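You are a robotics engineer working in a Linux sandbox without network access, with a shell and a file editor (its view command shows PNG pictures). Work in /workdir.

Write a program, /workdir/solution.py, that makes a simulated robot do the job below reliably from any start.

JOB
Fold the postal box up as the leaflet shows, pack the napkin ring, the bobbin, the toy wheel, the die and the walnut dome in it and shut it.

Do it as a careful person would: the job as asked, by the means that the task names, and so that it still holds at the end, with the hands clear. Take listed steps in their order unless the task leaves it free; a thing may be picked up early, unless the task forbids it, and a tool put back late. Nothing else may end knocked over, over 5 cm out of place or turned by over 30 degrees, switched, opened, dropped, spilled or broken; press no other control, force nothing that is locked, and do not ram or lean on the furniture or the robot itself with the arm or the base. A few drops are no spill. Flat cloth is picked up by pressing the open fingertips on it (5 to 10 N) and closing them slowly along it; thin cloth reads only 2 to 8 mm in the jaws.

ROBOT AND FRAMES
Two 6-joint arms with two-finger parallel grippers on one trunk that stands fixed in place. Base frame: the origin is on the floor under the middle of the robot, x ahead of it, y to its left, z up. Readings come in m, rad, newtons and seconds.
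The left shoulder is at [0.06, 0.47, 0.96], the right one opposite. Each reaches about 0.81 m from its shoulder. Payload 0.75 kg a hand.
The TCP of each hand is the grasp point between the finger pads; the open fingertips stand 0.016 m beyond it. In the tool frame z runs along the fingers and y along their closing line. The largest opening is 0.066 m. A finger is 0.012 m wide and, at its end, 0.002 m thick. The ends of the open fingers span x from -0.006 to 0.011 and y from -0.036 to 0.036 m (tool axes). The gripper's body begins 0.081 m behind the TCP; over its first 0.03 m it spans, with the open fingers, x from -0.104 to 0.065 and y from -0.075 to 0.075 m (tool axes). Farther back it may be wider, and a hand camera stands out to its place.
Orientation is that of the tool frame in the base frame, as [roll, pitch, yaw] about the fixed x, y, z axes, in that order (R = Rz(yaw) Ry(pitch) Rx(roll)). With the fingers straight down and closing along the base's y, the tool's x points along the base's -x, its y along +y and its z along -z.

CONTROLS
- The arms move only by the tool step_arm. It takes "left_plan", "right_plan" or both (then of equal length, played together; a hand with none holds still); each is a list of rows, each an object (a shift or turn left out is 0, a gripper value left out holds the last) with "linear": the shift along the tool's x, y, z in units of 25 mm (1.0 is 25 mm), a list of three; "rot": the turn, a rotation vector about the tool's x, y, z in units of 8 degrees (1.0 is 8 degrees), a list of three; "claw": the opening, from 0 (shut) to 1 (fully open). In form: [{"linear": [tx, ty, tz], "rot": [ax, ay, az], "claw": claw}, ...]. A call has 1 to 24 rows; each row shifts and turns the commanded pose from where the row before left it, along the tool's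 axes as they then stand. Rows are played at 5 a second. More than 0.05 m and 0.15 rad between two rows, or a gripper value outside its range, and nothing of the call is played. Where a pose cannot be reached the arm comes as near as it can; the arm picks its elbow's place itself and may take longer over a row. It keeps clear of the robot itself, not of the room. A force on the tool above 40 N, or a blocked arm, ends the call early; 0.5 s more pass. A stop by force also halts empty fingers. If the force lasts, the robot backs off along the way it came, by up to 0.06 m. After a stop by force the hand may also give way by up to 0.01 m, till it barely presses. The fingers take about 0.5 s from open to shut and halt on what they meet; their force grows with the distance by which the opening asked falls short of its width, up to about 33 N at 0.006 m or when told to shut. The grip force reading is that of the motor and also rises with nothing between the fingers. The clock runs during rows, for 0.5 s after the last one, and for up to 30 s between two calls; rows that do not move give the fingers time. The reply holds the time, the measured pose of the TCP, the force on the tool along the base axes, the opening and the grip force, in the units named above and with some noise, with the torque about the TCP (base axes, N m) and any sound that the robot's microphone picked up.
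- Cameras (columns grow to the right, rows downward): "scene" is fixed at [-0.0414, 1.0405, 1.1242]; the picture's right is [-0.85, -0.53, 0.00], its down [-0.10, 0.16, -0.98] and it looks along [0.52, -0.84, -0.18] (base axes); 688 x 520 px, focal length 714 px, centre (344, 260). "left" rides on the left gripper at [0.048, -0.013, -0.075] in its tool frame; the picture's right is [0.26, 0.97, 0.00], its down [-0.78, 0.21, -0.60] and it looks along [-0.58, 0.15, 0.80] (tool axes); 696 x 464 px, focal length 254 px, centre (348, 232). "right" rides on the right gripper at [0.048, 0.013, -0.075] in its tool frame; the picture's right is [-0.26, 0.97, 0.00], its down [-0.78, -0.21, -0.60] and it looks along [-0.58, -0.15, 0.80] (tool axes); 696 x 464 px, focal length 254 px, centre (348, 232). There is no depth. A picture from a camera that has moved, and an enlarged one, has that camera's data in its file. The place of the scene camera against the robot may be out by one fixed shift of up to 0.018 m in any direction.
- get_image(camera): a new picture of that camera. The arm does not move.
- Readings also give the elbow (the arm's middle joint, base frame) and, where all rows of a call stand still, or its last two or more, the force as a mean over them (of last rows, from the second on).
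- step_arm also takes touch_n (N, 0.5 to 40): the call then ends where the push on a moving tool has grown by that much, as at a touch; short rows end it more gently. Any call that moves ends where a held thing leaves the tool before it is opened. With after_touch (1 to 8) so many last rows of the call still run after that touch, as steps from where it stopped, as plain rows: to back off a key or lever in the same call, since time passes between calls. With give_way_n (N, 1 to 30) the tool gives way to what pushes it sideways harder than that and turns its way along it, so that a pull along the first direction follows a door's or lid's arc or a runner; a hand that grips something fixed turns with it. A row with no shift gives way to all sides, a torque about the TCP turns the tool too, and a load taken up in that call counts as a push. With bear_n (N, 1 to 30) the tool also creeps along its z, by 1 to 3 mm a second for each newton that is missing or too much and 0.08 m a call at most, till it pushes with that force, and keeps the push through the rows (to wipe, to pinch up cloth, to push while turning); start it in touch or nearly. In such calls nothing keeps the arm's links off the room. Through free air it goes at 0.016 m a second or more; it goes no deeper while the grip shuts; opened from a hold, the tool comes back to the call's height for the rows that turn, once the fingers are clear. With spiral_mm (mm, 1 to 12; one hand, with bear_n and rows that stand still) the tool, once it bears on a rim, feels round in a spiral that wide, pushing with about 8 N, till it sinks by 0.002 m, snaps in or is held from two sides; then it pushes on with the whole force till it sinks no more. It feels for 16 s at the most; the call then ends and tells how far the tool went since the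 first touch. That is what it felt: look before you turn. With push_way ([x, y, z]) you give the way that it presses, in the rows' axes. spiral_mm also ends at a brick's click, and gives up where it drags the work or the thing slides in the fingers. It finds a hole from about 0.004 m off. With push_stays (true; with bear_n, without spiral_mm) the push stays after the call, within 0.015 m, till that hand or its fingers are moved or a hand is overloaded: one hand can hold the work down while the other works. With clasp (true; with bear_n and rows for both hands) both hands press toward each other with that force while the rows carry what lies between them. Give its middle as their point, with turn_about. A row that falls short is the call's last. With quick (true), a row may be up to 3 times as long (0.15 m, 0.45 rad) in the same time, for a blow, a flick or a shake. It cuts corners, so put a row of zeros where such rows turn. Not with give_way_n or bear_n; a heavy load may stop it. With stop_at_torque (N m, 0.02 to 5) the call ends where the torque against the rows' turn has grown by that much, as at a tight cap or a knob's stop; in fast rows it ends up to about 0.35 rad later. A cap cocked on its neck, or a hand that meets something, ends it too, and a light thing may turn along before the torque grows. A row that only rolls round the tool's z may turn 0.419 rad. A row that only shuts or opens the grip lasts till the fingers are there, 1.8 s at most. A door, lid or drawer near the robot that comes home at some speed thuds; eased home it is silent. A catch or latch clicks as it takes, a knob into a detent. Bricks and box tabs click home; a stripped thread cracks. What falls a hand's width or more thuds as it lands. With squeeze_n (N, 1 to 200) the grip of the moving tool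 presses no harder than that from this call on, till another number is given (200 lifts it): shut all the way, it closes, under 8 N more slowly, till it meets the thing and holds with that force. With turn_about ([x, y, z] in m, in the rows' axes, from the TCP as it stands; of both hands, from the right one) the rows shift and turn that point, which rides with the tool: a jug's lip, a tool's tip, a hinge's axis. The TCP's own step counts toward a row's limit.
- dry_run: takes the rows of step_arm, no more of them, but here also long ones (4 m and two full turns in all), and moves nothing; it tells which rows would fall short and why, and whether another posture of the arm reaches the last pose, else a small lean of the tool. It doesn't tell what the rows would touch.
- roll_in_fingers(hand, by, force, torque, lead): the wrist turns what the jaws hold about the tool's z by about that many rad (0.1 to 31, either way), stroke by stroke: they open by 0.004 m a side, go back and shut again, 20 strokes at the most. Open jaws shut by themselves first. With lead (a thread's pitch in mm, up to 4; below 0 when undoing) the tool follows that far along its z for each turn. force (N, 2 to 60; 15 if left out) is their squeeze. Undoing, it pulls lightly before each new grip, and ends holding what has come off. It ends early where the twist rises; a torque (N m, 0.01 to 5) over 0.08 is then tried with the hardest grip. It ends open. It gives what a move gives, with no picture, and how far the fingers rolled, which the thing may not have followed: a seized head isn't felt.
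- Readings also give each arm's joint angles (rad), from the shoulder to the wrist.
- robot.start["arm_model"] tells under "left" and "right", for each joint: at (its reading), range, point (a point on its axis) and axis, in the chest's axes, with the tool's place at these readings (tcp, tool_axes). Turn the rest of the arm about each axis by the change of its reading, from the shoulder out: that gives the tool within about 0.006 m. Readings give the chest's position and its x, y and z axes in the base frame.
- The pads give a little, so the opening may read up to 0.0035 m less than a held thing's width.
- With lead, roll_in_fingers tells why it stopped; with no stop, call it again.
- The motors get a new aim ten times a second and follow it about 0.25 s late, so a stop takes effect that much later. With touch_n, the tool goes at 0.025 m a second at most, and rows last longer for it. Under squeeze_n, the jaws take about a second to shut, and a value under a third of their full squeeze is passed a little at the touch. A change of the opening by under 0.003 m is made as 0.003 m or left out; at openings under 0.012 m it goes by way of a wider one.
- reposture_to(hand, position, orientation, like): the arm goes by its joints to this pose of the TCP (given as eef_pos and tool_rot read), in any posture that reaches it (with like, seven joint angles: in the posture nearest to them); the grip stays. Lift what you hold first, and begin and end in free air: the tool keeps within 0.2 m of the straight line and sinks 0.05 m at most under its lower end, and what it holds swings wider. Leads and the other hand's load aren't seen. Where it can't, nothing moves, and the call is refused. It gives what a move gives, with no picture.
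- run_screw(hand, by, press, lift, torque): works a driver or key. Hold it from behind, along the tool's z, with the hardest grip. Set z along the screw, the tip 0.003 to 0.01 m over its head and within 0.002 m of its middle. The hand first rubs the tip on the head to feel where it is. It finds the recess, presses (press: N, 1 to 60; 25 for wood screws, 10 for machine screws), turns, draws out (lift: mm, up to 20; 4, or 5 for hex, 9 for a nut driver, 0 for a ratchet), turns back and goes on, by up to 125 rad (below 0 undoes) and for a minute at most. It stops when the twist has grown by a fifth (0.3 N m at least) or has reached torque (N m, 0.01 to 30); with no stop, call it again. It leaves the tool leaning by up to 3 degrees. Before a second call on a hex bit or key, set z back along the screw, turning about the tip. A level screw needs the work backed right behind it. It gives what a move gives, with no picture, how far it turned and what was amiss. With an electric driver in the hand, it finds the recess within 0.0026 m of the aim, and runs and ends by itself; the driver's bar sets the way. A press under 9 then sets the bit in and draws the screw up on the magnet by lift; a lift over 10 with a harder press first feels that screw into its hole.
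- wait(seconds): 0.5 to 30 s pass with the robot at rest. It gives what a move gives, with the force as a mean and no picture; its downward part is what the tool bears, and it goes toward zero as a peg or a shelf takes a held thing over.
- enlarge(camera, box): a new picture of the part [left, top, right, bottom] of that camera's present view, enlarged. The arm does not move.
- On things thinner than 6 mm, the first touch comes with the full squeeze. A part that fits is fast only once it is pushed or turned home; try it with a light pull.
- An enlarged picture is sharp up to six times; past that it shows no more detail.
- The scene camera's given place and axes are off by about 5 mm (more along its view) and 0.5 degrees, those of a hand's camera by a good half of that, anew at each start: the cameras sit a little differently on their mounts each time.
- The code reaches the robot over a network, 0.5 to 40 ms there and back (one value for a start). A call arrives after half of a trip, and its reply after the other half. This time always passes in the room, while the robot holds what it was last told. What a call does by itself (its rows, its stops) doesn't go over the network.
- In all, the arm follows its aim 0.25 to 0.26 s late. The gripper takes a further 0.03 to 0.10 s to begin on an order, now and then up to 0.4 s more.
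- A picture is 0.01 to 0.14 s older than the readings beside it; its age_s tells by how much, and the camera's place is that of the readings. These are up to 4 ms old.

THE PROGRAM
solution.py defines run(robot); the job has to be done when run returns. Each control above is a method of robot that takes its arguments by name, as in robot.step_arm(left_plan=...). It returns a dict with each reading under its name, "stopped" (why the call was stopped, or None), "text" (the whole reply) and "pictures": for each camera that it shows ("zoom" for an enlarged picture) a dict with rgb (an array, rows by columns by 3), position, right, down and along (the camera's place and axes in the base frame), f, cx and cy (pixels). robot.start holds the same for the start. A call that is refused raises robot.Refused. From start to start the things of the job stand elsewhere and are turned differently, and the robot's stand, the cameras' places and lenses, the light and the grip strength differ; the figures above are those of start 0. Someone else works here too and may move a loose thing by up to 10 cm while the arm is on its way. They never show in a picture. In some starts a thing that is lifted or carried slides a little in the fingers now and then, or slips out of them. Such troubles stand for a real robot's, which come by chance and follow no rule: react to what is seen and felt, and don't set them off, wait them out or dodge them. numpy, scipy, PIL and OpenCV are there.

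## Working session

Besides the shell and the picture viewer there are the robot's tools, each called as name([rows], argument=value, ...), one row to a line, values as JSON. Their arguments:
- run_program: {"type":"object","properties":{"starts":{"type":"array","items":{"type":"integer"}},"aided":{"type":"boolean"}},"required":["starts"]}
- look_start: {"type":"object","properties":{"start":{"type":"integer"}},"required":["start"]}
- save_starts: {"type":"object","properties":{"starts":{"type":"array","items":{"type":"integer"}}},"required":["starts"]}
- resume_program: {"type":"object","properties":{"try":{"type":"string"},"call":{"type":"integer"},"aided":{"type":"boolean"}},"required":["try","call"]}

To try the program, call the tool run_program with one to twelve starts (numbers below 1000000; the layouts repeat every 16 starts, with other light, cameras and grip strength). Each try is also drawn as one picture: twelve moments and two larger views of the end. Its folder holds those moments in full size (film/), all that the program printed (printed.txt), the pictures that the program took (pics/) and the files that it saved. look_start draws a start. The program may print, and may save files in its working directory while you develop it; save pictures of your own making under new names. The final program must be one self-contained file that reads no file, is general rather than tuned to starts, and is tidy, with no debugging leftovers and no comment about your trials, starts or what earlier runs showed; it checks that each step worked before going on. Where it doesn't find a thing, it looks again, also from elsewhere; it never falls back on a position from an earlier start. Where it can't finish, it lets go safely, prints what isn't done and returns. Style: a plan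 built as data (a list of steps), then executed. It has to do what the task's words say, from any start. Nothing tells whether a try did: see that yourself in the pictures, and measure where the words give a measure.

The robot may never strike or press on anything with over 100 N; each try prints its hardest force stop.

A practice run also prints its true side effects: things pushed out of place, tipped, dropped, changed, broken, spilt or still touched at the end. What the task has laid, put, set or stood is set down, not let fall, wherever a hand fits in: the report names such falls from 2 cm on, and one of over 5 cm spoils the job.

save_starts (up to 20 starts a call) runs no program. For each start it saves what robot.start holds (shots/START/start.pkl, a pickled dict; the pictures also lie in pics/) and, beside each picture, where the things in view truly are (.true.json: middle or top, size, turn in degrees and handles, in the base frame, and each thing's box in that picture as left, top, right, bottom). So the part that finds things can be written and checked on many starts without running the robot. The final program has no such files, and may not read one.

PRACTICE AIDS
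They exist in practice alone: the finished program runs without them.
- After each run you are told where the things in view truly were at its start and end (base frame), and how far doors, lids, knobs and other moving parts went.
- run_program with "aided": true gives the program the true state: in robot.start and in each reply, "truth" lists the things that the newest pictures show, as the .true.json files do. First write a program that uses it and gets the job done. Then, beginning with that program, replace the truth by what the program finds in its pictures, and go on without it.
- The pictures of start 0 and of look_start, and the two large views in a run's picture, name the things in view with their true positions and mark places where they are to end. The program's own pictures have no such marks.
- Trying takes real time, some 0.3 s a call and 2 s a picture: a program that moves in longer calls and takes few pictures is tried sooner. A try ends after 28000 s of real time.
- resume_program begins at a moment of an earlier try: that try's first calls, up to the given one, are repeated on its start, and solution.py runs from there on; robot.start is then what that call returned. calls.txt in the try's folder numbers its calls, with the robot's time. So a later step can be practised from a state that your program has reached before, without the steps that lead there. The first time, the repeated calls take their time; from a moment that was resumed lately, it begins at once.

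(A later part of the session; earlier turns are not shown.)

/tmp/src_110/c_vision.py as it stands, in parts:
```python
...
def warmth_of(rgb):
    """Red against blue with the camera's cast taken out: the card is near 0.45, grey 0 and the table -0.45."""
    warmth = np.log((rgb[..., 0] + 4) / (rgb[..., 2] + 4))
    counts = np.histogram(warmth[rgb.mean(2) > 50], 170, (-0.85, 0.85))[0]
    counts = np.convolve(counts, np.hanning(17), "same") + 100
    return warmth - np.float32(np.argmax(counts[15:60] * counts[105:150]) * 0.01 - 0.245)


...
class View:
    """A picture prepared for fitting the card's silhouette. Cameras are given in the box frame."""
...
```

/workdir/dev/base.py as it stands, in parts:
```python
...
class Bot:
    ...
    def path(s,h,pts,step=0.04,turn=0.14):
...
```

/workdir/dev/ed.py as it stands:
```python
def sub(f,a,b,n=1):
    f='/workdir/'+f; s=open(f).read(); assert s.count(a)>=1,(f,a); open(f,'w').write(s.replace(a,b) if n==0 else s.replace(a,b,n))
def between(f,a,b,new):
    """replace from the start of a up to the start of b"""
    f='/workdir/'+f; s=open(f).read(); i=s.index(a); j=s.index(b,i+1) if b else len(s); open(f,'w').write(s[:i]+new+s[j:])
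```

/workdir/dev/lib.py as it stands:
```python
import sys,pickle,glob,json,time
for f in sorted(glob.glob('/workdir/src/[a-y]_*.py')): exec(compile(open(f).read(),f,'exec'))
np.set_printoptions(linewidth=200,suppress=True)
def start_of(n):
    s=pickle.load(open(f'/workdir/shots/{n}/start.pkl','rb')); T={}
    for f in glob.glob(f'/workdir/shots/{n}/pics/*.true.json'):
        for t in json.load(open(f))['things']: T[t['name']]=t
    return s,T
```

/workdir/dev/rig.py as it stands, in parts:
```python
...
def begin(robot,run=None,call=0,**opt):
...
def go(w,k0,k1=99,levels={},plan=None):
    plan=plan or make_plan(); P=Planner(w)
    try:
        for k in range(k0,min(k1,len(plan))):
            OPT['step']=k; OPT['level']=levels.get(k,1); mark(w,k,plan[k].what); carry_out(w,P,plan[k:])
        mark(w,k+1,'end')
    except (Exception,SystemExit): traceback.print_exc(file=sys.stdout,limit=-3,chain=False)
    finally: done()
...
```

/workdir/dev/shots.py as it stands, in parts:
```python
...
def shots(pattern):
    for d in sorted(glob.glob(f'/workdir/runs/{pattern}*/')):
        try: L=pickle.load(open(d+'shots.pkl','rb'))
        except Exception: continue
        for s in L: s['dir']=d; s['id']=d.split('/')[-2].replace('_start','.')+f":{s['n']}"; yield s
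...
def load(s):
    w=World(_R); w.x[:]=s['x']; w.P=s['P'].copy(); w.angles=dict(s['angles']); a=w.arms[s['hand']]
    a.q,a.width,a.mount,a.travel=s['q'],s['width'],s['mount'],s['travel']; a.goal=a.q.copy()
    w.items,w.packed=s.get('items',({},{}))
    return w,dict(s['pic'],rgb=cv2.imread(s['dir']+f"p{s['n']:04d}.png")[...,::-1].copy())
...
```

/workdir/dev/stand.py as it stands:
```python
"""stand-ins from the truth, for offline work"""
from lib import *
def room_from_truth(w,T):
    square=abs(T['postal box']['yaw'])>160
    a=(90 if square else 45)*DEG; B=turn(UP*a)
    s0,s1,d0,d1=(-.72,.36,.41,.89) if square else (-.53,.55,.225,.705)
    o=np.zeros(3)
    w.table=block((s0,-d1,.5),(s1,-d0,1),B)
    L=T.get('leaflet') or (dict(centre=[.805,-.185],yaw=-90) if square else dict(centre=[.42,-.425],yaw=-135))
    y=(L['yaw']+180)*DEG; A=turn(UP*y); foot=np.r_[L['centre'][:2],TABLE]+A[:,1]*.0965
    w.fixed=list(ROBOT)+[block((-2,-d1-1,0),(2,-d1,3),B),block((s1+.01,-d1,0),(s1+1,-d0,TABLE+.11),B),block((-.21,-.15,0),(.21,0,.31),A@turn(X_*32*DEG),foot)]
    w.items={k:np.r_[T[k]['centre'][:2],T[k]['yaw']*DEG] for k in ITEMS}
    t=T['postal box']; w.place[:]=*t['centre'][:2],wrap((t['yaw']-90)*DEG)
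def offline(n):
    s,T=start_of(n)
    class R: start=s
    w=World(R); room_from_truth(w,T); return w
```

View /tmp/v.png

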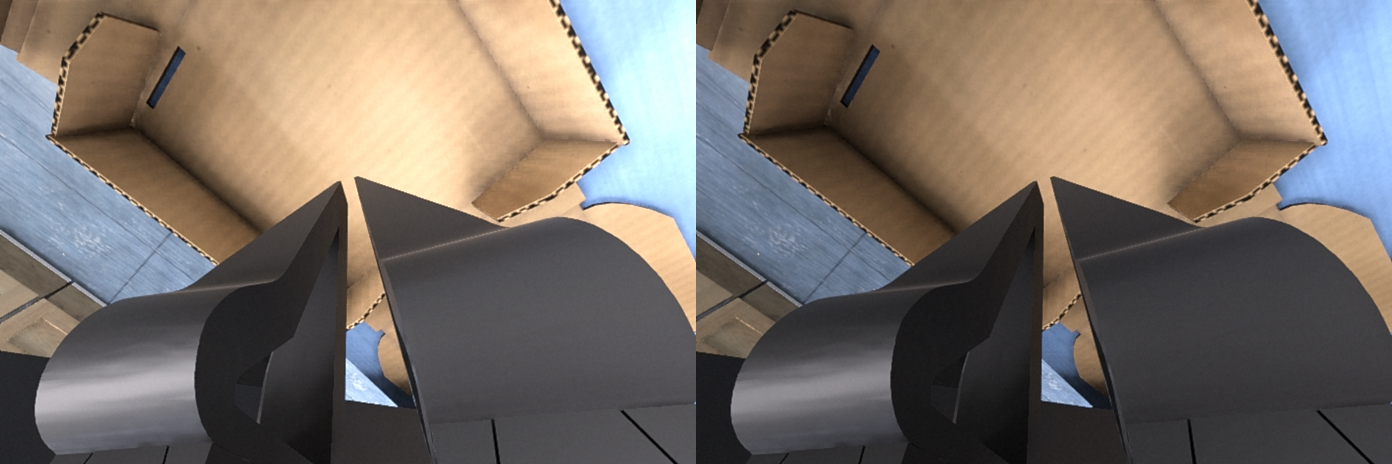

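```bash
cd /workdir; sed -n '/^class View/,/def scan/p' src/c_vision.py; python - <<'E'
import sys; sys.path.insert(0,'/workdir/dev')
import cv2,numpy as np
for r in ('112','111'):
    a=cv2.imread(f'runs/{r}_start24/p0472.png')[...,::-1]
    print([a[y-3:y+3,x-3:x+3].mean((0,1)).round().tolist() for x,y in ((400,150),(350,100),(250,60),(670,80),(60,200))])
E
```

```text
class View:
    """A picture prepared for fitting the card's silhouette. Cameras are given in the box frame."""

    def __init__(self, pic):
        self.pic, self.size = pic, np.array(pic["rgb"].shape[1::-1])
        rgb = cv2.GaussianBlur(pic["rgb"].astype("f4"), (0, 0), 1)
        self.warmth, self.light = warmth_of(rgb), rgb.mean(2)
        noise = 6 / np.maximum(self.light, 6)
        warm = ramp(self.warmth - noise, 0.1, 0.22)
        cold = np.maximum(ramp(-self.warmth - noise, 0.04, 0.16), ramp(self.light, 110, 135) * (1 - warm))
        self.hidden, self.evidence = 0, warm - cold             # 1 for card and wood, -1 for ground, 0 for the robot
        self.hide(grown(opened(warm + cold < 0.4, 5), 3))

    def hide(self, mask):
        self.hidden = np.maximum(self.hidden, mask).astype("f4")
        self.evidence = self.evidence * (1 - self.hidden)
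        self.small = cv2.resize(self.evidence, self.size // 2, interpolation=cv2.INTER_AREA)

    def drawn(self, c, R, bodies, scale=1):
        """The silhouette of convex bodies, each given by points, in a picture of so many times the size."""
        mask = np.zeros((self.size[::-1] * scale).astype(int), "u1")
        for pts in bodies:
            depth = (pts - c) @ R[:, 2] - 0.015
            if depth.min() < 0:
                i, j = np.nonzero((depth > 0)[:, None] & (depth < 0))
                pts = np.vstack([pts[depth > 0], pts[i] + (pts[j] - pts[i]) * (depth[i] / (depth[i] - depth[j]))[:, None]])
            if len(pts):
                px = np.clip((project(self.pic, c, R, pts)[0] + 0.5) * scale - 0.5, -2e5, 2e5)
                cv2.fillConvexPoly(mask, cv2.convexHull(np.round(px * 16).astype("i4")), 1, shift=4)
        return mask

    def mask(self, c, R, angles, scale, panels=range(len(NAMES))):
        """The card's silhouette."""
        frames = list(panel_frames(angles).values())
        return self.drawn(c, R, [PANELS[NAMES[k]]["slab"] @ frames[k][0].T + frames[k][1] for k in panels], scale)

    def rim(self, c, R, angles, i):
        """Edge points on the face that lies outermost in the picture, with their outward normals there."""
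        pts, out, face = edge_points(angles, i)
        across = np.cross(np.cross(face, out), pts - c)
        across *= np.sign((across * out).sum(1) + 1e-12)[:, None]
        return pts, face * np.sign((across * face).sum(1))[:, None] * HALF, across

    def outline(self, c, R, angles, clear=1.0, every=1, scale=2):
        """The silhouette's points in sight, free of card for so many pixels: indices, offsets and normals."""
        pts, side, across = self.rim(c, R, angles, slice(None, None, every))
        i = np.tile(np.arange(len(EDGE_AT))[::every], 2)
        pts, side, across = np.r_[pts, pts], np.r_[side, -side], np.r_[across, -across]
        px, depth = project(self.pic, c, R, pts + side)
        n = (across @ R)[:, :2]
        n /= np.linalg.norm(n, axis=1)[:, None] + 1e-12
        k = np.flatnonzero((depth > 0.02) & (px > 4).all(1) & (px < self.size - 5).all(1))
        k, mask = k[self.hidden[px[k, 1].astype(int), px[k, 0].astype(int)] == 0], self.mask(c, R, angles, scale)
        clear = np.maximum(clear, 5.5 * MM * self.pic["f"] / np.maximum(depth, 0.02))
        for share in (0, 0.35, 0.7, 1):
            at = px[k] + n[k] * np.maximum(clear[k] * share, 1.6 / scale)[:, None]
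            x, y = np.clip((at + 0.5) * scale, 0, self.size * scale - 1).astype(int).T
            k = k[mask[y, x] == 0]
        return i[k], side[k], n[k]

    def slopes(self, c, R, angles, free, i, side, n):
        """Silhouette points, their pixels, and how these move outwards with the camera's pose and the free angles."""
        pts, frames = edge_points(angles, i)[0] + side, panel_frames(angles)
        px, depth = project(self.pic, c, R, pts)
        slope = np.c_[n, -(n * ((pts - c) @ R)[:, :2]).sum(1) / depth] * (self.pic["f"] / depth)[:, None] @ R.T
        twist = np.cross(pts, slope)
        columns = [-slope, -np.cross(pts - c, slope)]
        for name in free:
            (E, t), panel = frames[name], PANELS[name]
            at, axis = E @ panel["at"] + t, E @ panel["axis"]
            columns.append(((twist @ axis - slope @ cross(axis, at)) * np.isin(EDGE_PANEL[i], CARRIED[name]))[:, None])
        return pts, px, np.hstack(columns)

    def doubt(self, c, R, angles, free, screens):
        """How uncertain a picture from there would leave the free angles and the box's place, in degrees and mm."""
        pts, _, J = self.slopes(c, R, angles, free, *self.outline(c, R, angles, 5, 3, 0.5))
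        sights = c + (pts - c)[:, None] * np.linspace(0.3, 0.95, 8)[:, None]
        J = J[distance(sights, screens).min(1) > 0.004] * 0.3 * np.r_[[MM] * 3, [DEG] * (3 + len(free))]
        cov = np.linalg.inv(J.T @ J + np.diag(np.r_[8, 8, 2, 0.4, 0.4, 3, [10] * len(free)] ** -2.0))
        lever = np.c_[np.eye(3), skew(c) * DEG / MM]
        return np.sqrt(np.trace(cov[6:, 6:])) + 0.5 * np.sqrt(np.trace(lever @ cov[:6, :6] @ lever.T))

    def cover(self, c, R, angles):
        """How many pixels of the silhouette look like card, and how many like ground."""
        under = self.small[self.mask(c, R, angles, 0.5) > 0]
        return 4 * under[under > 0].sum(), -4 * under[under < 0].sum()

    def scan(self, c, R, angles, names):
[[255.0, 235.0, 189.0], [255.0, 217.0, 173.0], [193.0, 160.0, 125.0], [222.0, 255.0, 255.0], [144.0, 163.0, 187.0]]
[[221.0, 183.0, 142.0], [203.0, 167.0, 130.0], [148.0, 121.0, 93.0], [165.0, 206.0, 255.0], [109.0, 123.0, 145.0]]
```

```bash
cd /workdir; grep -n "def warmth_of" -A6 src/*.py; python - <<'E'
import sys; sys.path.insert(0,'/workdir/dev')
from lib import *
import glob
a=cv2.imread(f'runs/112_start24/p0472.png')[...,::-1]
v=View(dict(rgb=a)); print(v.warmth[150,400],v.warmth[100,350],v.evidence[150,400],v.evidence[100,350], v.warmth[160:200,380:440].min())
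e=((v.evidence+1)*127).astype('u1')
# how much of the pictures of batch 110 is clipped in red while warm
out=[]
for f in glob.glob('runs/110_*/p*.png'):
    b=cv2.imread(f); m=(b[...,2]>=253); out.append((m.mean(),(m&(b[...,0]<235)).mean(),f))
out.sort(reverse=True); print(len(out)); print([ (round(x,2),round(y,2),f[5:]) for x,y,f in out[:12]])
w=cv2.imread(out[0][2]); ew=((View(dict(rgb=w[...,::-1])).evidence+1)*127).astype('u1')
cv2.imwrite('/tmp/v.png',np.vstack([np.hstack([a[...,::-1],np.dstack([e]*3)]),np.hstack([w,np.dstack([ew]*3)])]))
E
```

```text
src/c_vision.py:82:def warmth_of(rgb):
src/c_vision.py-83-    """Red against blue with the camera's cast taken out: the card is near 0.45, grey 0 and the table -0.45."""
src/c_vision.py-84-    warmth = np.log((rgb[..., 0] + 4) / (rgb[..., 2] + 4))
src/c_vision.py-85-    counts = np.histogram(warmth[rgb.mean(2) > 50], 170, (-0.85, 0.85))[0]
src/c_vision.py-86-    counts = np.convolve(counts, np.hanning(17), "same") + 100
src/c_vision.py-87-    return warmth - np.float32(np.argmax(counts[15:60] * counts[105:150]) * 0.01 - 0.245)
src/c_vision.py-88-
0.1203299 0.21506552 -1.0 0.45211017 -0.05158107
938
[(np.float64(0.27), np.float64(0.1), '110_start28/p0844.png'), (np.float64(0.19), np.float64(0.02), '110_start28/p0881.png'), (np.float64(0.19), np.float64(0.03), '110_start28/p0820.png'), (np.float64(0.12), np.float64(0.02), '110_start28/p0107.png'), (np.float64(0.12), np.float64(0.02), '110_start28/p0667.png'), (np.float64(0.11), np.float64(0.0), '110_start24/p0126.png'), (np.float64(0.11), np.float64(0.02), '110_start28/p0960.png'), (np.float64(0.1), np.float64(0.01), '110_start28/p0862.png'), (np.float64(0.1), np.float64(0.02), '110_start28/p0175.png'), (np.float64(0.1), np.float64(0.02), '110_start28/p0051.png'), (np.float64(0.1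), np.float64(0.04), '110_start28/p0971.png'), (np.float64(0.08), np.float64(0.04), '110_start28/p0966.png')]
```

View /tmp/v.png

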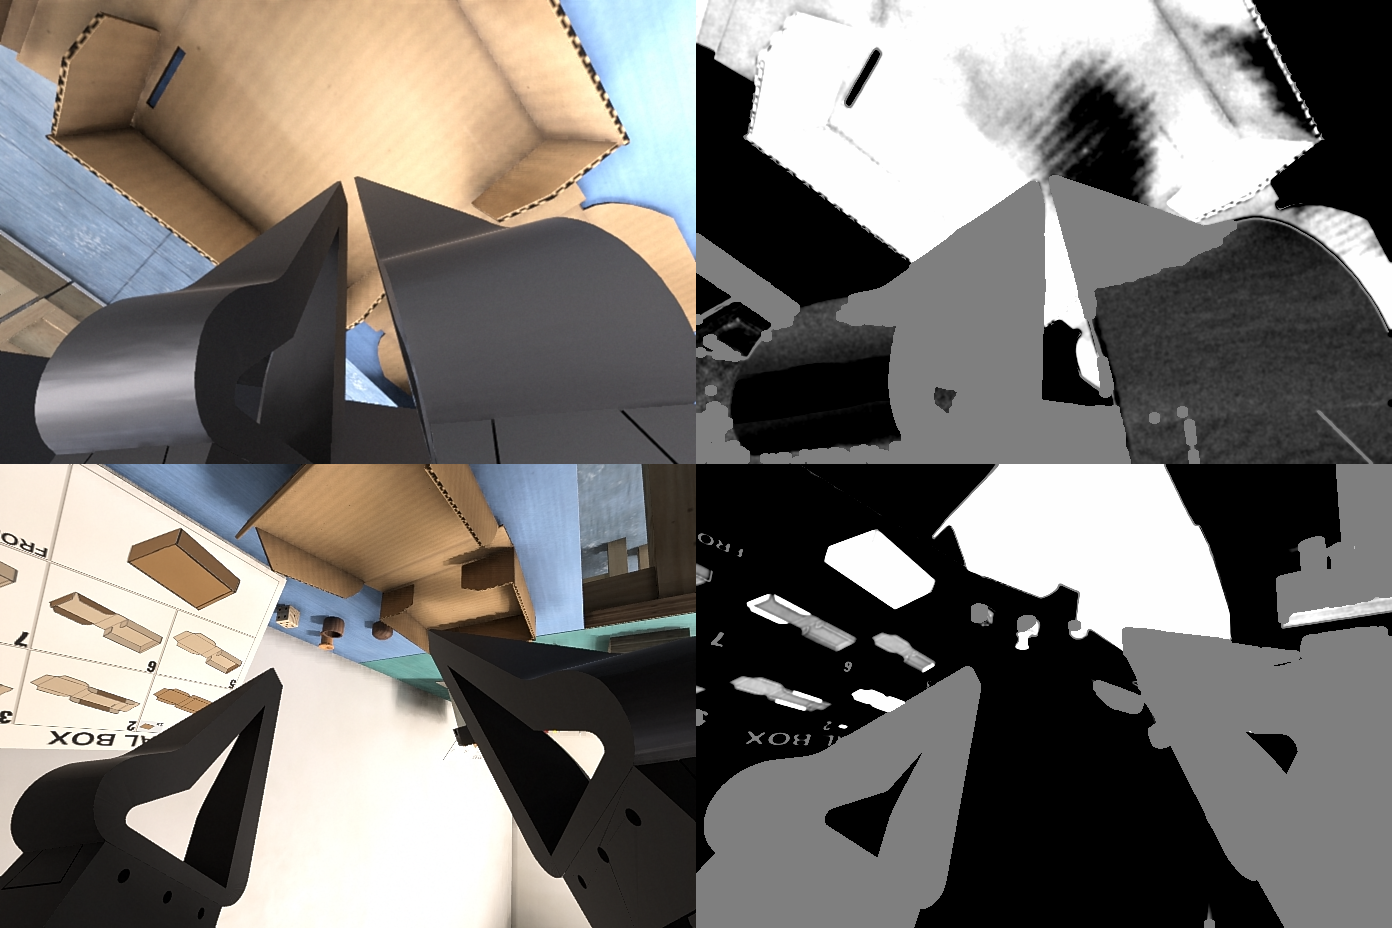

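```bash
cd /workdir; cat > /tmp/cast.py <<'E'
import sys; sys.path.insert(0,'/workdir/dev')
from lib import *
import glob,pickle
from shots import *
def hist(rgb):
    rgb=cv2.GaussianBlur(rgb.astype('f4'),(0,0),1)
    w=np.log((rgb[...,0]+4)/(rgb[...,2]+4))
    c=np.histogram(w[rgb.mean(2)>50],170,(-.85,.85))[0]
    return np.convolve(c,np.hanning(17),'same')+100
def old(c): return np.argmax(c[15:60]*c[105:150])*.01-.245
def new(c):
    best=max(((c[60-h:105-h]*c[60+h:105+h]).max(),np.argmax(c[60-h:105-h]*c[60+h:105+h])*.01-.245,h) for h in range(33,50,2))
    return best[1:]
for s in (18,20,23,24,25,26,27,28):
    S=pickle.load(open(f'runs/110_start{s}/shots.pkl','rb'))
    for hand in HANDS:
        r=[]
        for x in S:
            if x['hand']!=hand: continue
            c=hist(cv2.imread(f"runs/110_start{s}/p{x['n']:04d}.png")[...,::-1]); r.append((old(c),*new(c)))
        r=np.array(r); q=lambda v:np.percentile(v,(0,10,50,90,100)).round(2)
        print(s,hand[0],len(r),'old',q(r[:,0]),'new',q(r[:,1]),'h',q(r[:,2]))
c=hist(cv2.imread('runs/112_start24/p0472.png')[...,::-1]); print(old(c),new(c))
E
ls runs/110_start18/*.pkl | grep -v mark; python /tmp/cast.py
```

```text
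runs/110_start18/log.pkl
runs/110_start18/pics.pkl
runs/110_start18/shots.pkl
18 l 39 old [-0.2  -0.16 -0.12 -0.09 -0.02] new [-0.24 -0.18 -0.12 -0.1  -0.04] h [37.  38.6 49.  49.  49. ]
18 r 57 old [-0.22 -0.16 -0.14 -0.12 -0.1 ] new [-0.24 -0.16 -0.14 -0.12 -0.05] h [39.  43.4 49.  49.  49. ]
20 l 35 old [-0.08 -0.04 -0.01  0.05  0.1 ] new [-0.12 -0.04 -0.01  0.05  0.1 ] h [39.  41.8 49.  49.  49. ]
20 r 78 old [-0.1  -0.04 -0.02 -0.    0.05] new [-0.22 -0.04 -0.02  0.01  0.18] h [33. 37. 47. 49. 49.]
23 l 49 old [-0.12 -0.1  -0.06 -0.04 -0.02] new [-0.2  -0.2  -0.05 -0.02  0.04] h [33. 33. 41. 45. 49.]
23 r 121 old [-0.06 -0.02 -0.01 -0.01  0.02] new [-0.08 -0.02 -0.01  0.08  0.09] h [37. 37. 47. 49. 49.]
24 l 31 old [-0.1  -0.08 -0.07 -0.04 -0.04] new [-0.1  -0.08 -0.07 -0.04 -0.01] h [37. 43. 45. 49. 49.]
24 r 45 old [-0.07 -0.02 -0.01  0.01  0.02] new [-0.12 -0.02 -0.01  0.08  0.09] h [35. 37. 45. 47. 49.]
25 l 31 old [0.04 0.04 0.06 0.11 0.18] new [0.04 0.05 0.06 0.15 0.18] h [39. 43. 49. 49. 49.]
25 r 80 old [-0.05  0.02  0.04  0.05  0.14] new [-0.2   0.01  0.04  0.04  0.14] h [33. 41. 49. 49. 49.]
26 l 36 old [-0.24 -0.2  -0.18 -0.14 -0.07] new [-0.24 -0.22 -0.18 -0.12 -0.1 ] h [35. 39. 45. 48. 49.]
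26 r 84 old [-0.2  -0.14 -0.14 -0.12 -0.1 ] new [-0.24 -0.15 -0.14 -0.12  0.2 ] h [33.  45.6 47.  49.  49. ]
27 l 37 old [-0.2  -0.16 -0.14 -0.11 -0.05] new [-0.2  -0.16 -0.16 -0.11 -0.06] h [39.  43.4 47.  49.  49. ]
27 r 86 old [-0.24 -0.16 -0.16 -0.14 -0.1 ] new [-0.24 -0.18 -0.16 -0.14 -0.07] h [37. 44. 47. 49. 49.]
28 l 34 old [0.01 0.06 0.08 0.1  0.12] new [-0.06  0.06  0.08  0.14  0.17] h [33.  37.6 47.  49.  49. ]
28 r 87 old [0.06 0.11 0.12 0.14 0.18] new [0.04 0.11 0.12 0.14 0.2 ] h [37.  43.  45.  47.8 49. ]
0.16500000000000004 (np.float64(0.08500000000000002), 33)
```

```bash
cd /workdir; grep -n "warmth_of\|def picture" src/*.py dev/*.py; sed -n '/def picture/,/^$/p' src/f_world.py; sed -n '/^class World/,/^$/p' src/f_world.py | head -5; sed -n '/^class World/,/def /p' src/f_world.py | tail -2;  grep -n "def __init__" -A22 src/f_world.py | head -40
```

```text
src/c_vision.py:82:def warmth_of(rgb):
src/c_vision.py:104:        self.warmth, self.light = warmth_of(rgb), rgb.mean(2)
src/f_world.py:100:    def picture(self, hand):
dev/rig.py:32:def picture(w,hand):
    def picture(self, hand):
        return self.robot.get_image(camera=hand)["pictures"][hand]

class World:
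    """The arms, the box and the things round it; one filter follows the arms' errors and the box's place."""


    def __init__(self, robot):
48:    def __init__(self, robot):
49-        self.robot = robot
50-        self.x = np.zeros(39)
51-        self.P = block_diag(*map(arm_covariance, HANDS), np.zeros((3, 3)))
52-        self.arms = {hand: Arm(robot, hand, self.x[18 * k:18 * k + 18]) for k, hand in enumerate(HANDS)}
53-        self.arms["left"].other, self.arms["right"].other = self.arms["right"], self.arms["left"]
54-        self.angles = dict.fromkeys(NAMES[1:], 0.0)
55-        self.table = None                                       # the top as a solid
56-        self.fixed = list(ROBOT)                                # solids to keep clear of
57-        self.items = {}                                         # x, y and turn of each thing that lies on the table
58-        self.packed = {}                                        # the same of each that lies in the box, box frame
59-
60-    @property
61-    def place(self):
62-        return self.x[36:]
63-
64-    def to_base(self, pose):
65-        t, B = box_frame(self.place)
66-        return (t + B @ pose[0], B @ pose[1], *pose[2:])
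67-
68-    def to_box(self, pose):
69-        t, B = box_frame(self.place)
70-        return ((pose[0] - t) @ B, B.T @ pose[1], *pose[2:])
```

```bash
cd /workdir; python - <<'E'
import sys; sys.path.insert(0,'/workdir/dev')
from ed import *
f='src/c_vision.py'
between(f,'def warmth_of(rgb):','    counts = np.convolve','''def warmth_of(rgb):
    """Red against blue. With the camera's cast taken out the card is near 0.45, grey 0 and the table -0.45."""
    return np.log((rgb[..., 0] + 4) / (rgb[..., 2] + 4))


def cast_of(pic):
    """The warmth that grey has in a picture: half way between the card's and the table's."""
    rgb = cv2.GaussianBlur(pic["rgb"].astype("f4"), (0, 0), 1)
    counts = np.histogram(warmth_of(rgb)[rgb.mean(2) > 50], 170, (-0.85, 0.85))[0]
''')
sub(f,'    return warmth - np.float32(np.argmax(counts[15:60] * counts[105:150]) * 0.01 - 0.245)','    return np.argmax(counts[15:60] * counts[105:150]) * 0.01 - 0.245')
sub(f,'self.warmth, self.light = warmth_of(rgb), rgb.mean(2)','self.warmth, self.light = warmth_of(rgb) - np.float32(pic["cast"] if "cast" in pic else cast_of(pic)), rgb.mean(2)')
f='src/f_world.py'
sub(f,'''        return self.robot.get_image(camera=hand)["pictures"][hand]
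''','''        """A new picture with its colour cast, which stays near that camera's usual one."""
        pic, casts = self.robot.get_image(camera=hand)["pictures"][hand], self.casts.setdefault(hand, [])
        casts.append(cast_of(pic))
        return {**pic, "cast": np.clip(casts[-1], np.median(casts) - 0.04, np.median(casts) + 0.04)}
''')
sub(f,'''        self.packed = {}                                        # the same of each that lies in the box, box frame
''','''        self.packed = {}                                        # the same of each that lies in the box, box frame
        self.casts = {}                                         # of each camera's pictures
''')
E
sed -n 80,96p src/c_vision.py
cat > solution.py <<'E'
import sys; sys.path.insert(0,'/workdir/dev')
from rig import *
def run(robot):
    w,k=begin(robot,'110_start24',465,maxfails=1,scene=True); w.casts={'left':[-.07]*9,'right':[-.01]*9}; go(w,k,15,levels={14:2})
E
```

```text
def warmth_of(rgb):
    """Red against blue. With the camera's cast taken out the card is near 0.45, grey 0 and the table -0.45."""
    return np.log((rgb[..., 0] + 4) / (rgb[..., 2] + 4))


def cast_of(pic):
    """The warmth that grey has in a picture: half way between the card's and the table's."""
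    rgb = cv2.GaussianBlur(pic["rgb"].astype("f4"), (0, 0), 1)
    counts = np.histogram(warmth_of(rgb)[rgb.mean(2) > 50], 170, (-0.85, 0.85))[0]
    counts = np.convolve(counts, np.hanning(17), "same") + 100
    return np.argmax(counts[15:60] * counts[105:150]) * 0.01 - 0.245


def opened(mask, size):
    return cv2.morphologyEx(mask.astype("u1"), cv2.MORPH_OPEN, np.ones((size, size), "u1"))
```

resume_program(try="110_start24", call=465, aided=true)

```text
start 24: the program ran to its end; ended at 1009 s after 73 calls; force stops 0; side effects: none; picture: runs/113_start24/film.png
truly, at the start (base frame, m): postal box middle [0.265, -0.175, 0.741], turned 138.0 degrees; napkin ring middle [0.471, -0.032, 0.754], turned -155.0 degrees; postal box inside top [0.264, -0.176, 0.743], turned 138.0 degrees; bobbin middle [0.555, 0.063, 0.756], turned -162.0 degrees; toy wheel middle [0.509, -0.136, 0.75], turned -169.0 degrees; die middle [0.579, -0.002, 0.755], turned -113.0 degrees; walnut dome middle [0.568, -0.097, 0.754], turned -155.0 degrees; postal box right front ear middle [0.261, -0.024, 0.741], turned to -0.0 degrees (shut 90.0, open 0.0); postal box inner wall middle [0.369, -0.057, 0.741], turned to 0.0 degrees (shut 90.0, open 0.0); postal box wall top middle [0.353, -0.076, 0.741], turned to 0.0 degrees (shut 90.0, open 0.0); leaflet middle [0.44, -0.408, 0.873], turned -136.0 degrees; postal box front wall middle [0.337, -0.094, 0.741], turned to -0.0 degrees (shut 90.0, open 0.0); postal box left side middle [0.342, -0.244, 0.741], turned to 0.0 degrees (shut 90.0, open 0.0); postal box left front ear middle [0.415, -0.161, 0.741], turned to -0.0 degrees (shut 90.0, open 0.0); postal box left back ear middle [0.27, -0.324, 0.741],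 turned to 0.0 degrees (shut 90.0, open 0.0); postal box right side middle [0.188, -0.107, 0.741], turned to 0.0 degrees (shut 90.0, open 0.0)
truly, at the end (base frame, m): postal box middle [0.37, -0.067, 0.741], turned 142.0 degrees; napkin ring middle [0.661, -0.157, 0.754], turned -175.0 degrees; postal box inside top [0.369, -0.068, 0.743], turned 142.0 degrees; bobbin middle [0.632, -0.07, 0.756], turned 168.0 degrees; toy wheel middle [0.592, -0.168, 0.75], turned -170.0 degrees; die middle [0.579, -0.002, 0.755], turned -113.0 degrees; walnut dome middle [0.568, -0.097, 0.754], turned -155.0 degrees; postal box right side middle [0.306, -0.016, 0.763], turned to 88.9 degrees (shut 90.0, open 0.0); postal box wall top middle [0.422, -0.001, 0.785], turned to 82.3 degrees (shut 90.0, open 0.0); postal box right front ear middle [0.379, 0.033, 0.764], turned to 89.5 degrees (shut 90.0, open 0.0); postal box inner wall middle [0.42, -0.004, 0.764], turned to 96.6 degrees (shut 90.0, open 0.0); postal box front wall middle [0.424, 0.002, 0.763], turned to 89.4 degrees (shut 90.0, open 0.0); postal box right back ear middle [0.274, -0.096, 0.763], turned to 91.5 degrees (shut 90.0, open 0.0); postal box left side middle [0.435, -0.117, 0.763], turned to 88.9 degrees (shut 90.0, open 0.0); postal box left back ear middle [0.364, -0.168, 0.763], turned to 88.1 degrees (shut 90.0, open 0.0); postal box back wall middle [0.304, -0.152, 0.741], turned to -0.0 degrees (shut 90.0, open 0.0)
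truly, parts that move: postal box right front ear turns from 90 (shut) to 0 (open) degrees: -0 at the start, -0 to 97.1 on the way, 89.5 at the end; postal box inner wall turns from 90 (shut) to 0 (open) degrees: 0 at the start, 0 to 121.7 on the way, 96.6 at the end; postal box wall top turns from 90 (shut) to 0 (open) degrees: 0 at the start, 0 to 83.2 on the way, 82.3 at the end; postal box front wall turns from 90 (shut) to 0 (open) degrees: -0 at the start, -0 to 90.9 on the way, 89.4 at the end; postal box left side turns from 90 (shut) to 0 (open) degrees: 0 at the start, 0 to 88.9 on the way, 88.9 at the end; postal box left front ear turns from 90 (shut) to 0 (open) degrees: -0 at the start, -0 to 96.8 on the way, 89.5 at the end; postal box left back ear turns from 90 (shut) to 0 (open) degrees: 0 at the start, 0 to 88.3 on the way, 88.1 at the end; postal box right side turns from 90 (shut) to 0 (open) degrees: 0 at the start, 0 to 88.9 on the way, 88.9 at the end
```

```bash
cd /workdir; cut -c1-190 runs/113_start24/out.txt | grep -v "look\|drag\|sweep" | head -70
```

```text
MARK 465 0s 1s  [14] lock the front wall
  route from [0.223 0.301] 52 -> here left cost 0.31 score 0.84 {'tilt': -45} (1, -27)
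   T 472 {front wall: 22, right side: 86, right front ear: 84}
 478 pin: r tips [-22.5 -1.5 1.1] [-20.2 2.5 1.2] lag [ 1.4 -0.4 1.3] F [ 0. 0. 19.] w 4.6/4.0 sq 0
 482 wedged: l tips [118. 22.2 4.5] [71.4 22.3 51.3] lag [-0.2 -0.2 1.5] F [-1. 2. 2.] w 66.0/66.0 sq 0
 487 upright: l tips [88.2 23.8 26.6] [41.5 23.9 73.2] lag [ 1.4 -1.7 3.6] F [ 6. -1. -7.] w 66.0/66.0 sq 0
   T 488 {right front ear: 91, front wall: 91, right side: 85}
 489 roll 68: l tips [87.5 21.8 33.9] [55.5 22.3 65.6] lag [ 2.2 -0.1 -2.1] F [5. 3. 2.] w 45.1/43.8 sq 2
 490 roll 78: l tips [87.4 22.4 31.6] [53.6 22.6 60.9] lag [ 2.2 -0.4 -1.8] F [ 5. 2. -2.] w 44.7/43.5 sq 2
 491 roll 91: l tips [86.9 21.8 32.1] [52.5 21.9 54.1] lag [ 2.3 0.1 -2. ] F [4. 0. 0.] w 40.9/40.7 sq 1
 492 roll 104: l tips [87.3 23.3 30.2] [52.3 23.2 45.8] lag [ 2.2 -1.2 -0.3] F [ 2. -0. 1.] w 38.3/37.6 sq 1
   T 493 {wall top: 34, inner wall: 67, right front ear: 92, left front ear: 92}
 494 roll 116: l tips [87.8 24.2 23.3] [54.8 24.1 36.7] lag [ 1.3 -2.1 2.8] F [3. 4. 4.] w 35.6/35.6 sq 0
   T 495 {wall top: 40, inner wall: 79, right front ear: 91, front wall: 90, left front ear: 91}
 496 roll 128: l tips [87.8 23.1 20.3] [57.8 23.1 31.7] lag [ 1.1 -1. 2. ] F [1. 5. 4.] w 32.1/32.8 sq 1
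   T 497 {wall top: 43, inner wall: 86, front wall: 89}
   STOP 498 stopped in row 2 (left hand): the held thing left the tool; the commanded pose is now the measured one
 500 roll 140: l tips [88.7 21.9 18.5] [61.9 21.8 29.1] lag [ 0.4 0.1 -0.2] F [-2. 1. 3.] w 28.8/29.2 sq 1
   T 501 {wall top: 45, inner wall: 93, front wall: 87, right front ear: 89, left front ear: 89}
 503 roll 152: l tips [95.4 19.9 18.5] [70.7 19.7 23.9] lag [-5.9 2.1 -1.6] F [0. 4. 4.] w 25.3/24.9 sq 2
   T 504 {wall top: 46, inner wall: 101, front wall: 88, box: (0.373, -0.06, 51.0, 0)}
 505 roll 168: l tips [95.9 18.7 20. ] [76.9 18.5 19.4] lag [-6. 3.2 -4.7] F [2. 6. 6.] w 19.1/17.7 sq 4
   T 506 {inner wall: 110, wall top: 50, front wall: 89, right front ear: 90, left front ear: 90, right side: 86}
 507 squeezed: l tips [92.1 19.2 18.5] [82.2 19. 18.2] lag [-6.7 2.8 -3.4] F [3. 3. 5.] w 9.9/3.0 sq 11
   T 508 {inner wall: 122, wall top: 55, front wall: 91, right side: 87}
   T 512 {inner wall: 120, wall top: 60, right side: 88, left side: 88, box: (0.372, -0.063, 52.0, 0)}
 518 pin: r tips [ 83. -61.5 49.2] [ 82.9 -61.7 48.9] lag [-0. -0.5 1.5] F [ 6. -3. 31.] w 0.4/4.0 sq 0
 519 eased: l tips [88.4 22.5 15.1] [73.9 22.4 14.6] lag [-4.4 1.3 0.1] F [1. 2. 2.] w 14.5/14.0 sq 0
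   T 520 {inner wall: 101, front wall: 90, wall top: 71}
 521 more: r tips [ 83.1 -61.9 47.8] [ 83. -62. 47.7] lag [-0. -0.1 2.9] F [ 8. -3. 32.] w 0.2/4.0 sq 0
 523 squeezed: l tips [87.3 22.4 14.8] [75.9 22.3 14.4] lag [-4.9 1.5 0.3] F [2. 4. 3.] w 11.4/3.0 sq 19
   T 524 {inner wall: 106, front wall: 91, wall top: 69}
 527 freed: l tips [86.6 22.1 14.6] [78. 22.1 14.3] lag [-5.6 1.7 0.5] F [ 1. -0. 1.] w 8.6/3.0 sq 17
   T 528 {inner wall: 109, front wall: 90, wall top: 71}
   SOUND 529 heard: click, click
 529 eased: l tips [88.5 21.9 14.5] [74.9 21.8 14. ] lag [-5. 1.9 0.7] F [1. 1. 1.] w 13.6/14.0 sq 0
   T 530 {inner wall: 97, front wall: 91, wall top: 82, left side: 89, right side: 89}
   T 538 {front wall: 89, box: (0.37, -0.067, 52.0, 0)}
MARK 538 1009s 105s  [15] end
```

```bash
cd /workdir; grep -n "napkin ring\|^MARK" runs/110_start23/out.txt | cut -c1-230 | head -50
```

```text
1:   T 4 {box: (0.28, -0.165, 49.0, 0), napkin ring: (0.421, 0.006, 0.754, 0), bobbin: (0.448, 0.064, 0.756, 0), toy wheel: (0.487, -0.059, 0.75, 0), die: (0.577, 0.027, 0.755, 0), walnut dome: (0.567, -0.173, 0.754, 0)}
17:MARK 25 57s 39s  [0] fold the right side to 24 degrees
29:  50 spot napkin ring 0.85 moved [1.5 1.5] err [0.7 1.5] {'toy': 17.8, 'bob': 17.9, 'die': 17.2, 'wal': 18.6, 'nap': 5.0}
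30: 53 took napkin ring: r tips [219. 27.1 4.6] [226.6 -12. 4.6] lag [ 1.7 -1.6 2.1] F [-4. -1. 1.] w 39.9/0.0 sq 16
31: 59 left napkin ring: r tips [229.3 30.3 64.4] [240.4 -28.4 64.6] lag [1.7 0.8 4.6] F [ 8. 1. -1.] w 59.8/59.9 sq 0
34:   T 62 {napkin ring: (0.436, 0.018, 0.754, 0)}
38:   T 72 {box: (0.353, -0.1, 53.0, 0), napkin ring: (0.47, 0.059, 0.754, 0)}
52:MARK 93 218s 296s  [1] fold the right side to 55 degrees
65:MARK 112 256s 324s  [2] fold the right side to 84 degrees
82:MARK 135 290s 352s  [3] fold the left side to 24 degrees
96:MARK 155 326s 379s  [4] fold the left side to 55 degrees
109:MARK 176 365s 407s  [5] fold the left side to 84 degrees
125:MARK 198 401s 432s  [6] turn the right front ear in
137:MARK 229 459s 475s  [7] turn the left front ear in
150:MARK 260 516s 515s  [8] turn the right back ear in
162:   T 290 {left side: 85, right side: 86, right front ear: 91, box: (0.416, -0.006, 52.0, 0), napkin ring: (0.539, 0.149, 0.754, 0)}
174:MARK 319 633s 606s  [9] turn the left back ear in
186:MARK 348 686s 644s  [10] fold the inner wall to 16 degrees
195:   T 364 {box: (0.413, -0.006, 52.0, 0), napkin ring: (0.564, 0.125, 0.761, 90)}
232:MARK 432 848s 752s  [11] bend the inner wall to 40 degrees
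243:MARK 456 891s 791s  [12] fold the inner wall to 74 degrees
264:MARK 490 956s 841s  [13] bend the front wall to 13 degrees
275:MARK 514 997s 872s  [14] lock the front wall
310:MARK 567 1078s 945s  [15] fold the right lid wing to 50 degrees
342:MARK 622 1174s 1020s  [16] fold the right lid wing to 88 degrees
343:MARK 622 1174s 1020s  [17] fold the left lid wing to 50 degrees
367:MARK 663 1252s 1083s  [18] fold the left lid wing to 88 degrees
368:MARK 663 1252s 1083s  [19] fold the lid flap to 25 degrees
381:MARK 686 1297s 1117s  [20] fold the lid flap to 50 degrees
392:MARK 704 1330s 1142s  [21] lift the lid
404:MARK 727 1374s 1177s  [22] raise the back wall
413:MARK 746 1415s 1210s  [23] pack the napkin ring
421:  760 spot napkin ring 0.72 moved [ 0.  -2.3] err [6.1 1.1] {'toy': 14.4, 'bob': 8.7, 'die': 13.8, 'wal': 10.5, 'nap': 16.0}
429:Trying to pack the napkin ring: the napkin ring was not where it had been seen.
438:  800 spot napkin ring 0.73 moved [ 3.  -4.5] err [5.5 0.9] {'toy': 14.1, 'bob': 8.9, 'die': 13.5, 'wal': 10.6, 'nap': 15.8}
445:Trying to pack the napkin ring: the napkin ring was not where it had been seen.
455:  824 spot napkin ring 0.74 moved [ 2.3 -1.5] err [5.9 1. ] {'toy': 14.0, 'bob': 8.8, 'die': 13.9, 'wal': 10.8, 'nap': 15.5}
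460:Trying to pack the napkin ring: the napkin ring was not where it had been seen.
467:  845 spot napkin ring 0.74 moved [ 3.  -4.5] err [7.1 0.5] {'toy': 13.8, 'bob': 9.0, 'die': 13.5, 'wal': 10.5, 'nap': 15.5}
472:Trying to pack the napkin ring: the napkin ring was not where it had been seen.
479:  864 spot napkin ring 0.73 moved [ 2.2 -1.5] err [5.8 0.7] {'toy': 13.3, 'bob': 8.6, 'die': 13.1, 'wal': 10.4, 'nap': 15.7}
484:Trying to pack the napkin ring: the napkin ring was not where it had been seen.
491:  884 spot napkin ring 0.74 moved [ 2.3 -4.5] err [ 5.6 -0.1] {'toy': 14.0, 'bob': 8.7, 'die': 13.6, 'wal': 10.6, 'nap': 15.5}
496:Trying to pack the napkin ring: the napkin ring was not where it had been seen.
503:  903 spot napkin ring 0.73 moved [ 2.3 -4.5] err [5.9 0.3] {'toy': 13.8, 'bob': 8.5, 'die': 13.5, 'wal': 10.4, 'nap': 15.9}
508:Trying to pack the napkin ring: the napkin ring was not where it had been seen.
515:  923 spot napkin ring 0.74 moved [ 2.2 -4.5] err [5.6 0. ] {'toy': 13.8, 'bob': 8.5, 'die': 13.5, 'wal': 10.5, 'nap': 15.5}
520:Trying to pack the napkin ring: the napkin ring was not where it had been seen.
527:  942 spot napkin ring 0.74 moved [ 2.2 -1.5] err [5.8 0.5] {'toy': 13.7, 'bob': 8.6, 'die': 13.3, 'wal': 10.5, 'nap': 15.5}
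532:Trying to pack the napkin ring: the napkin ring was not where it had been seen.
```

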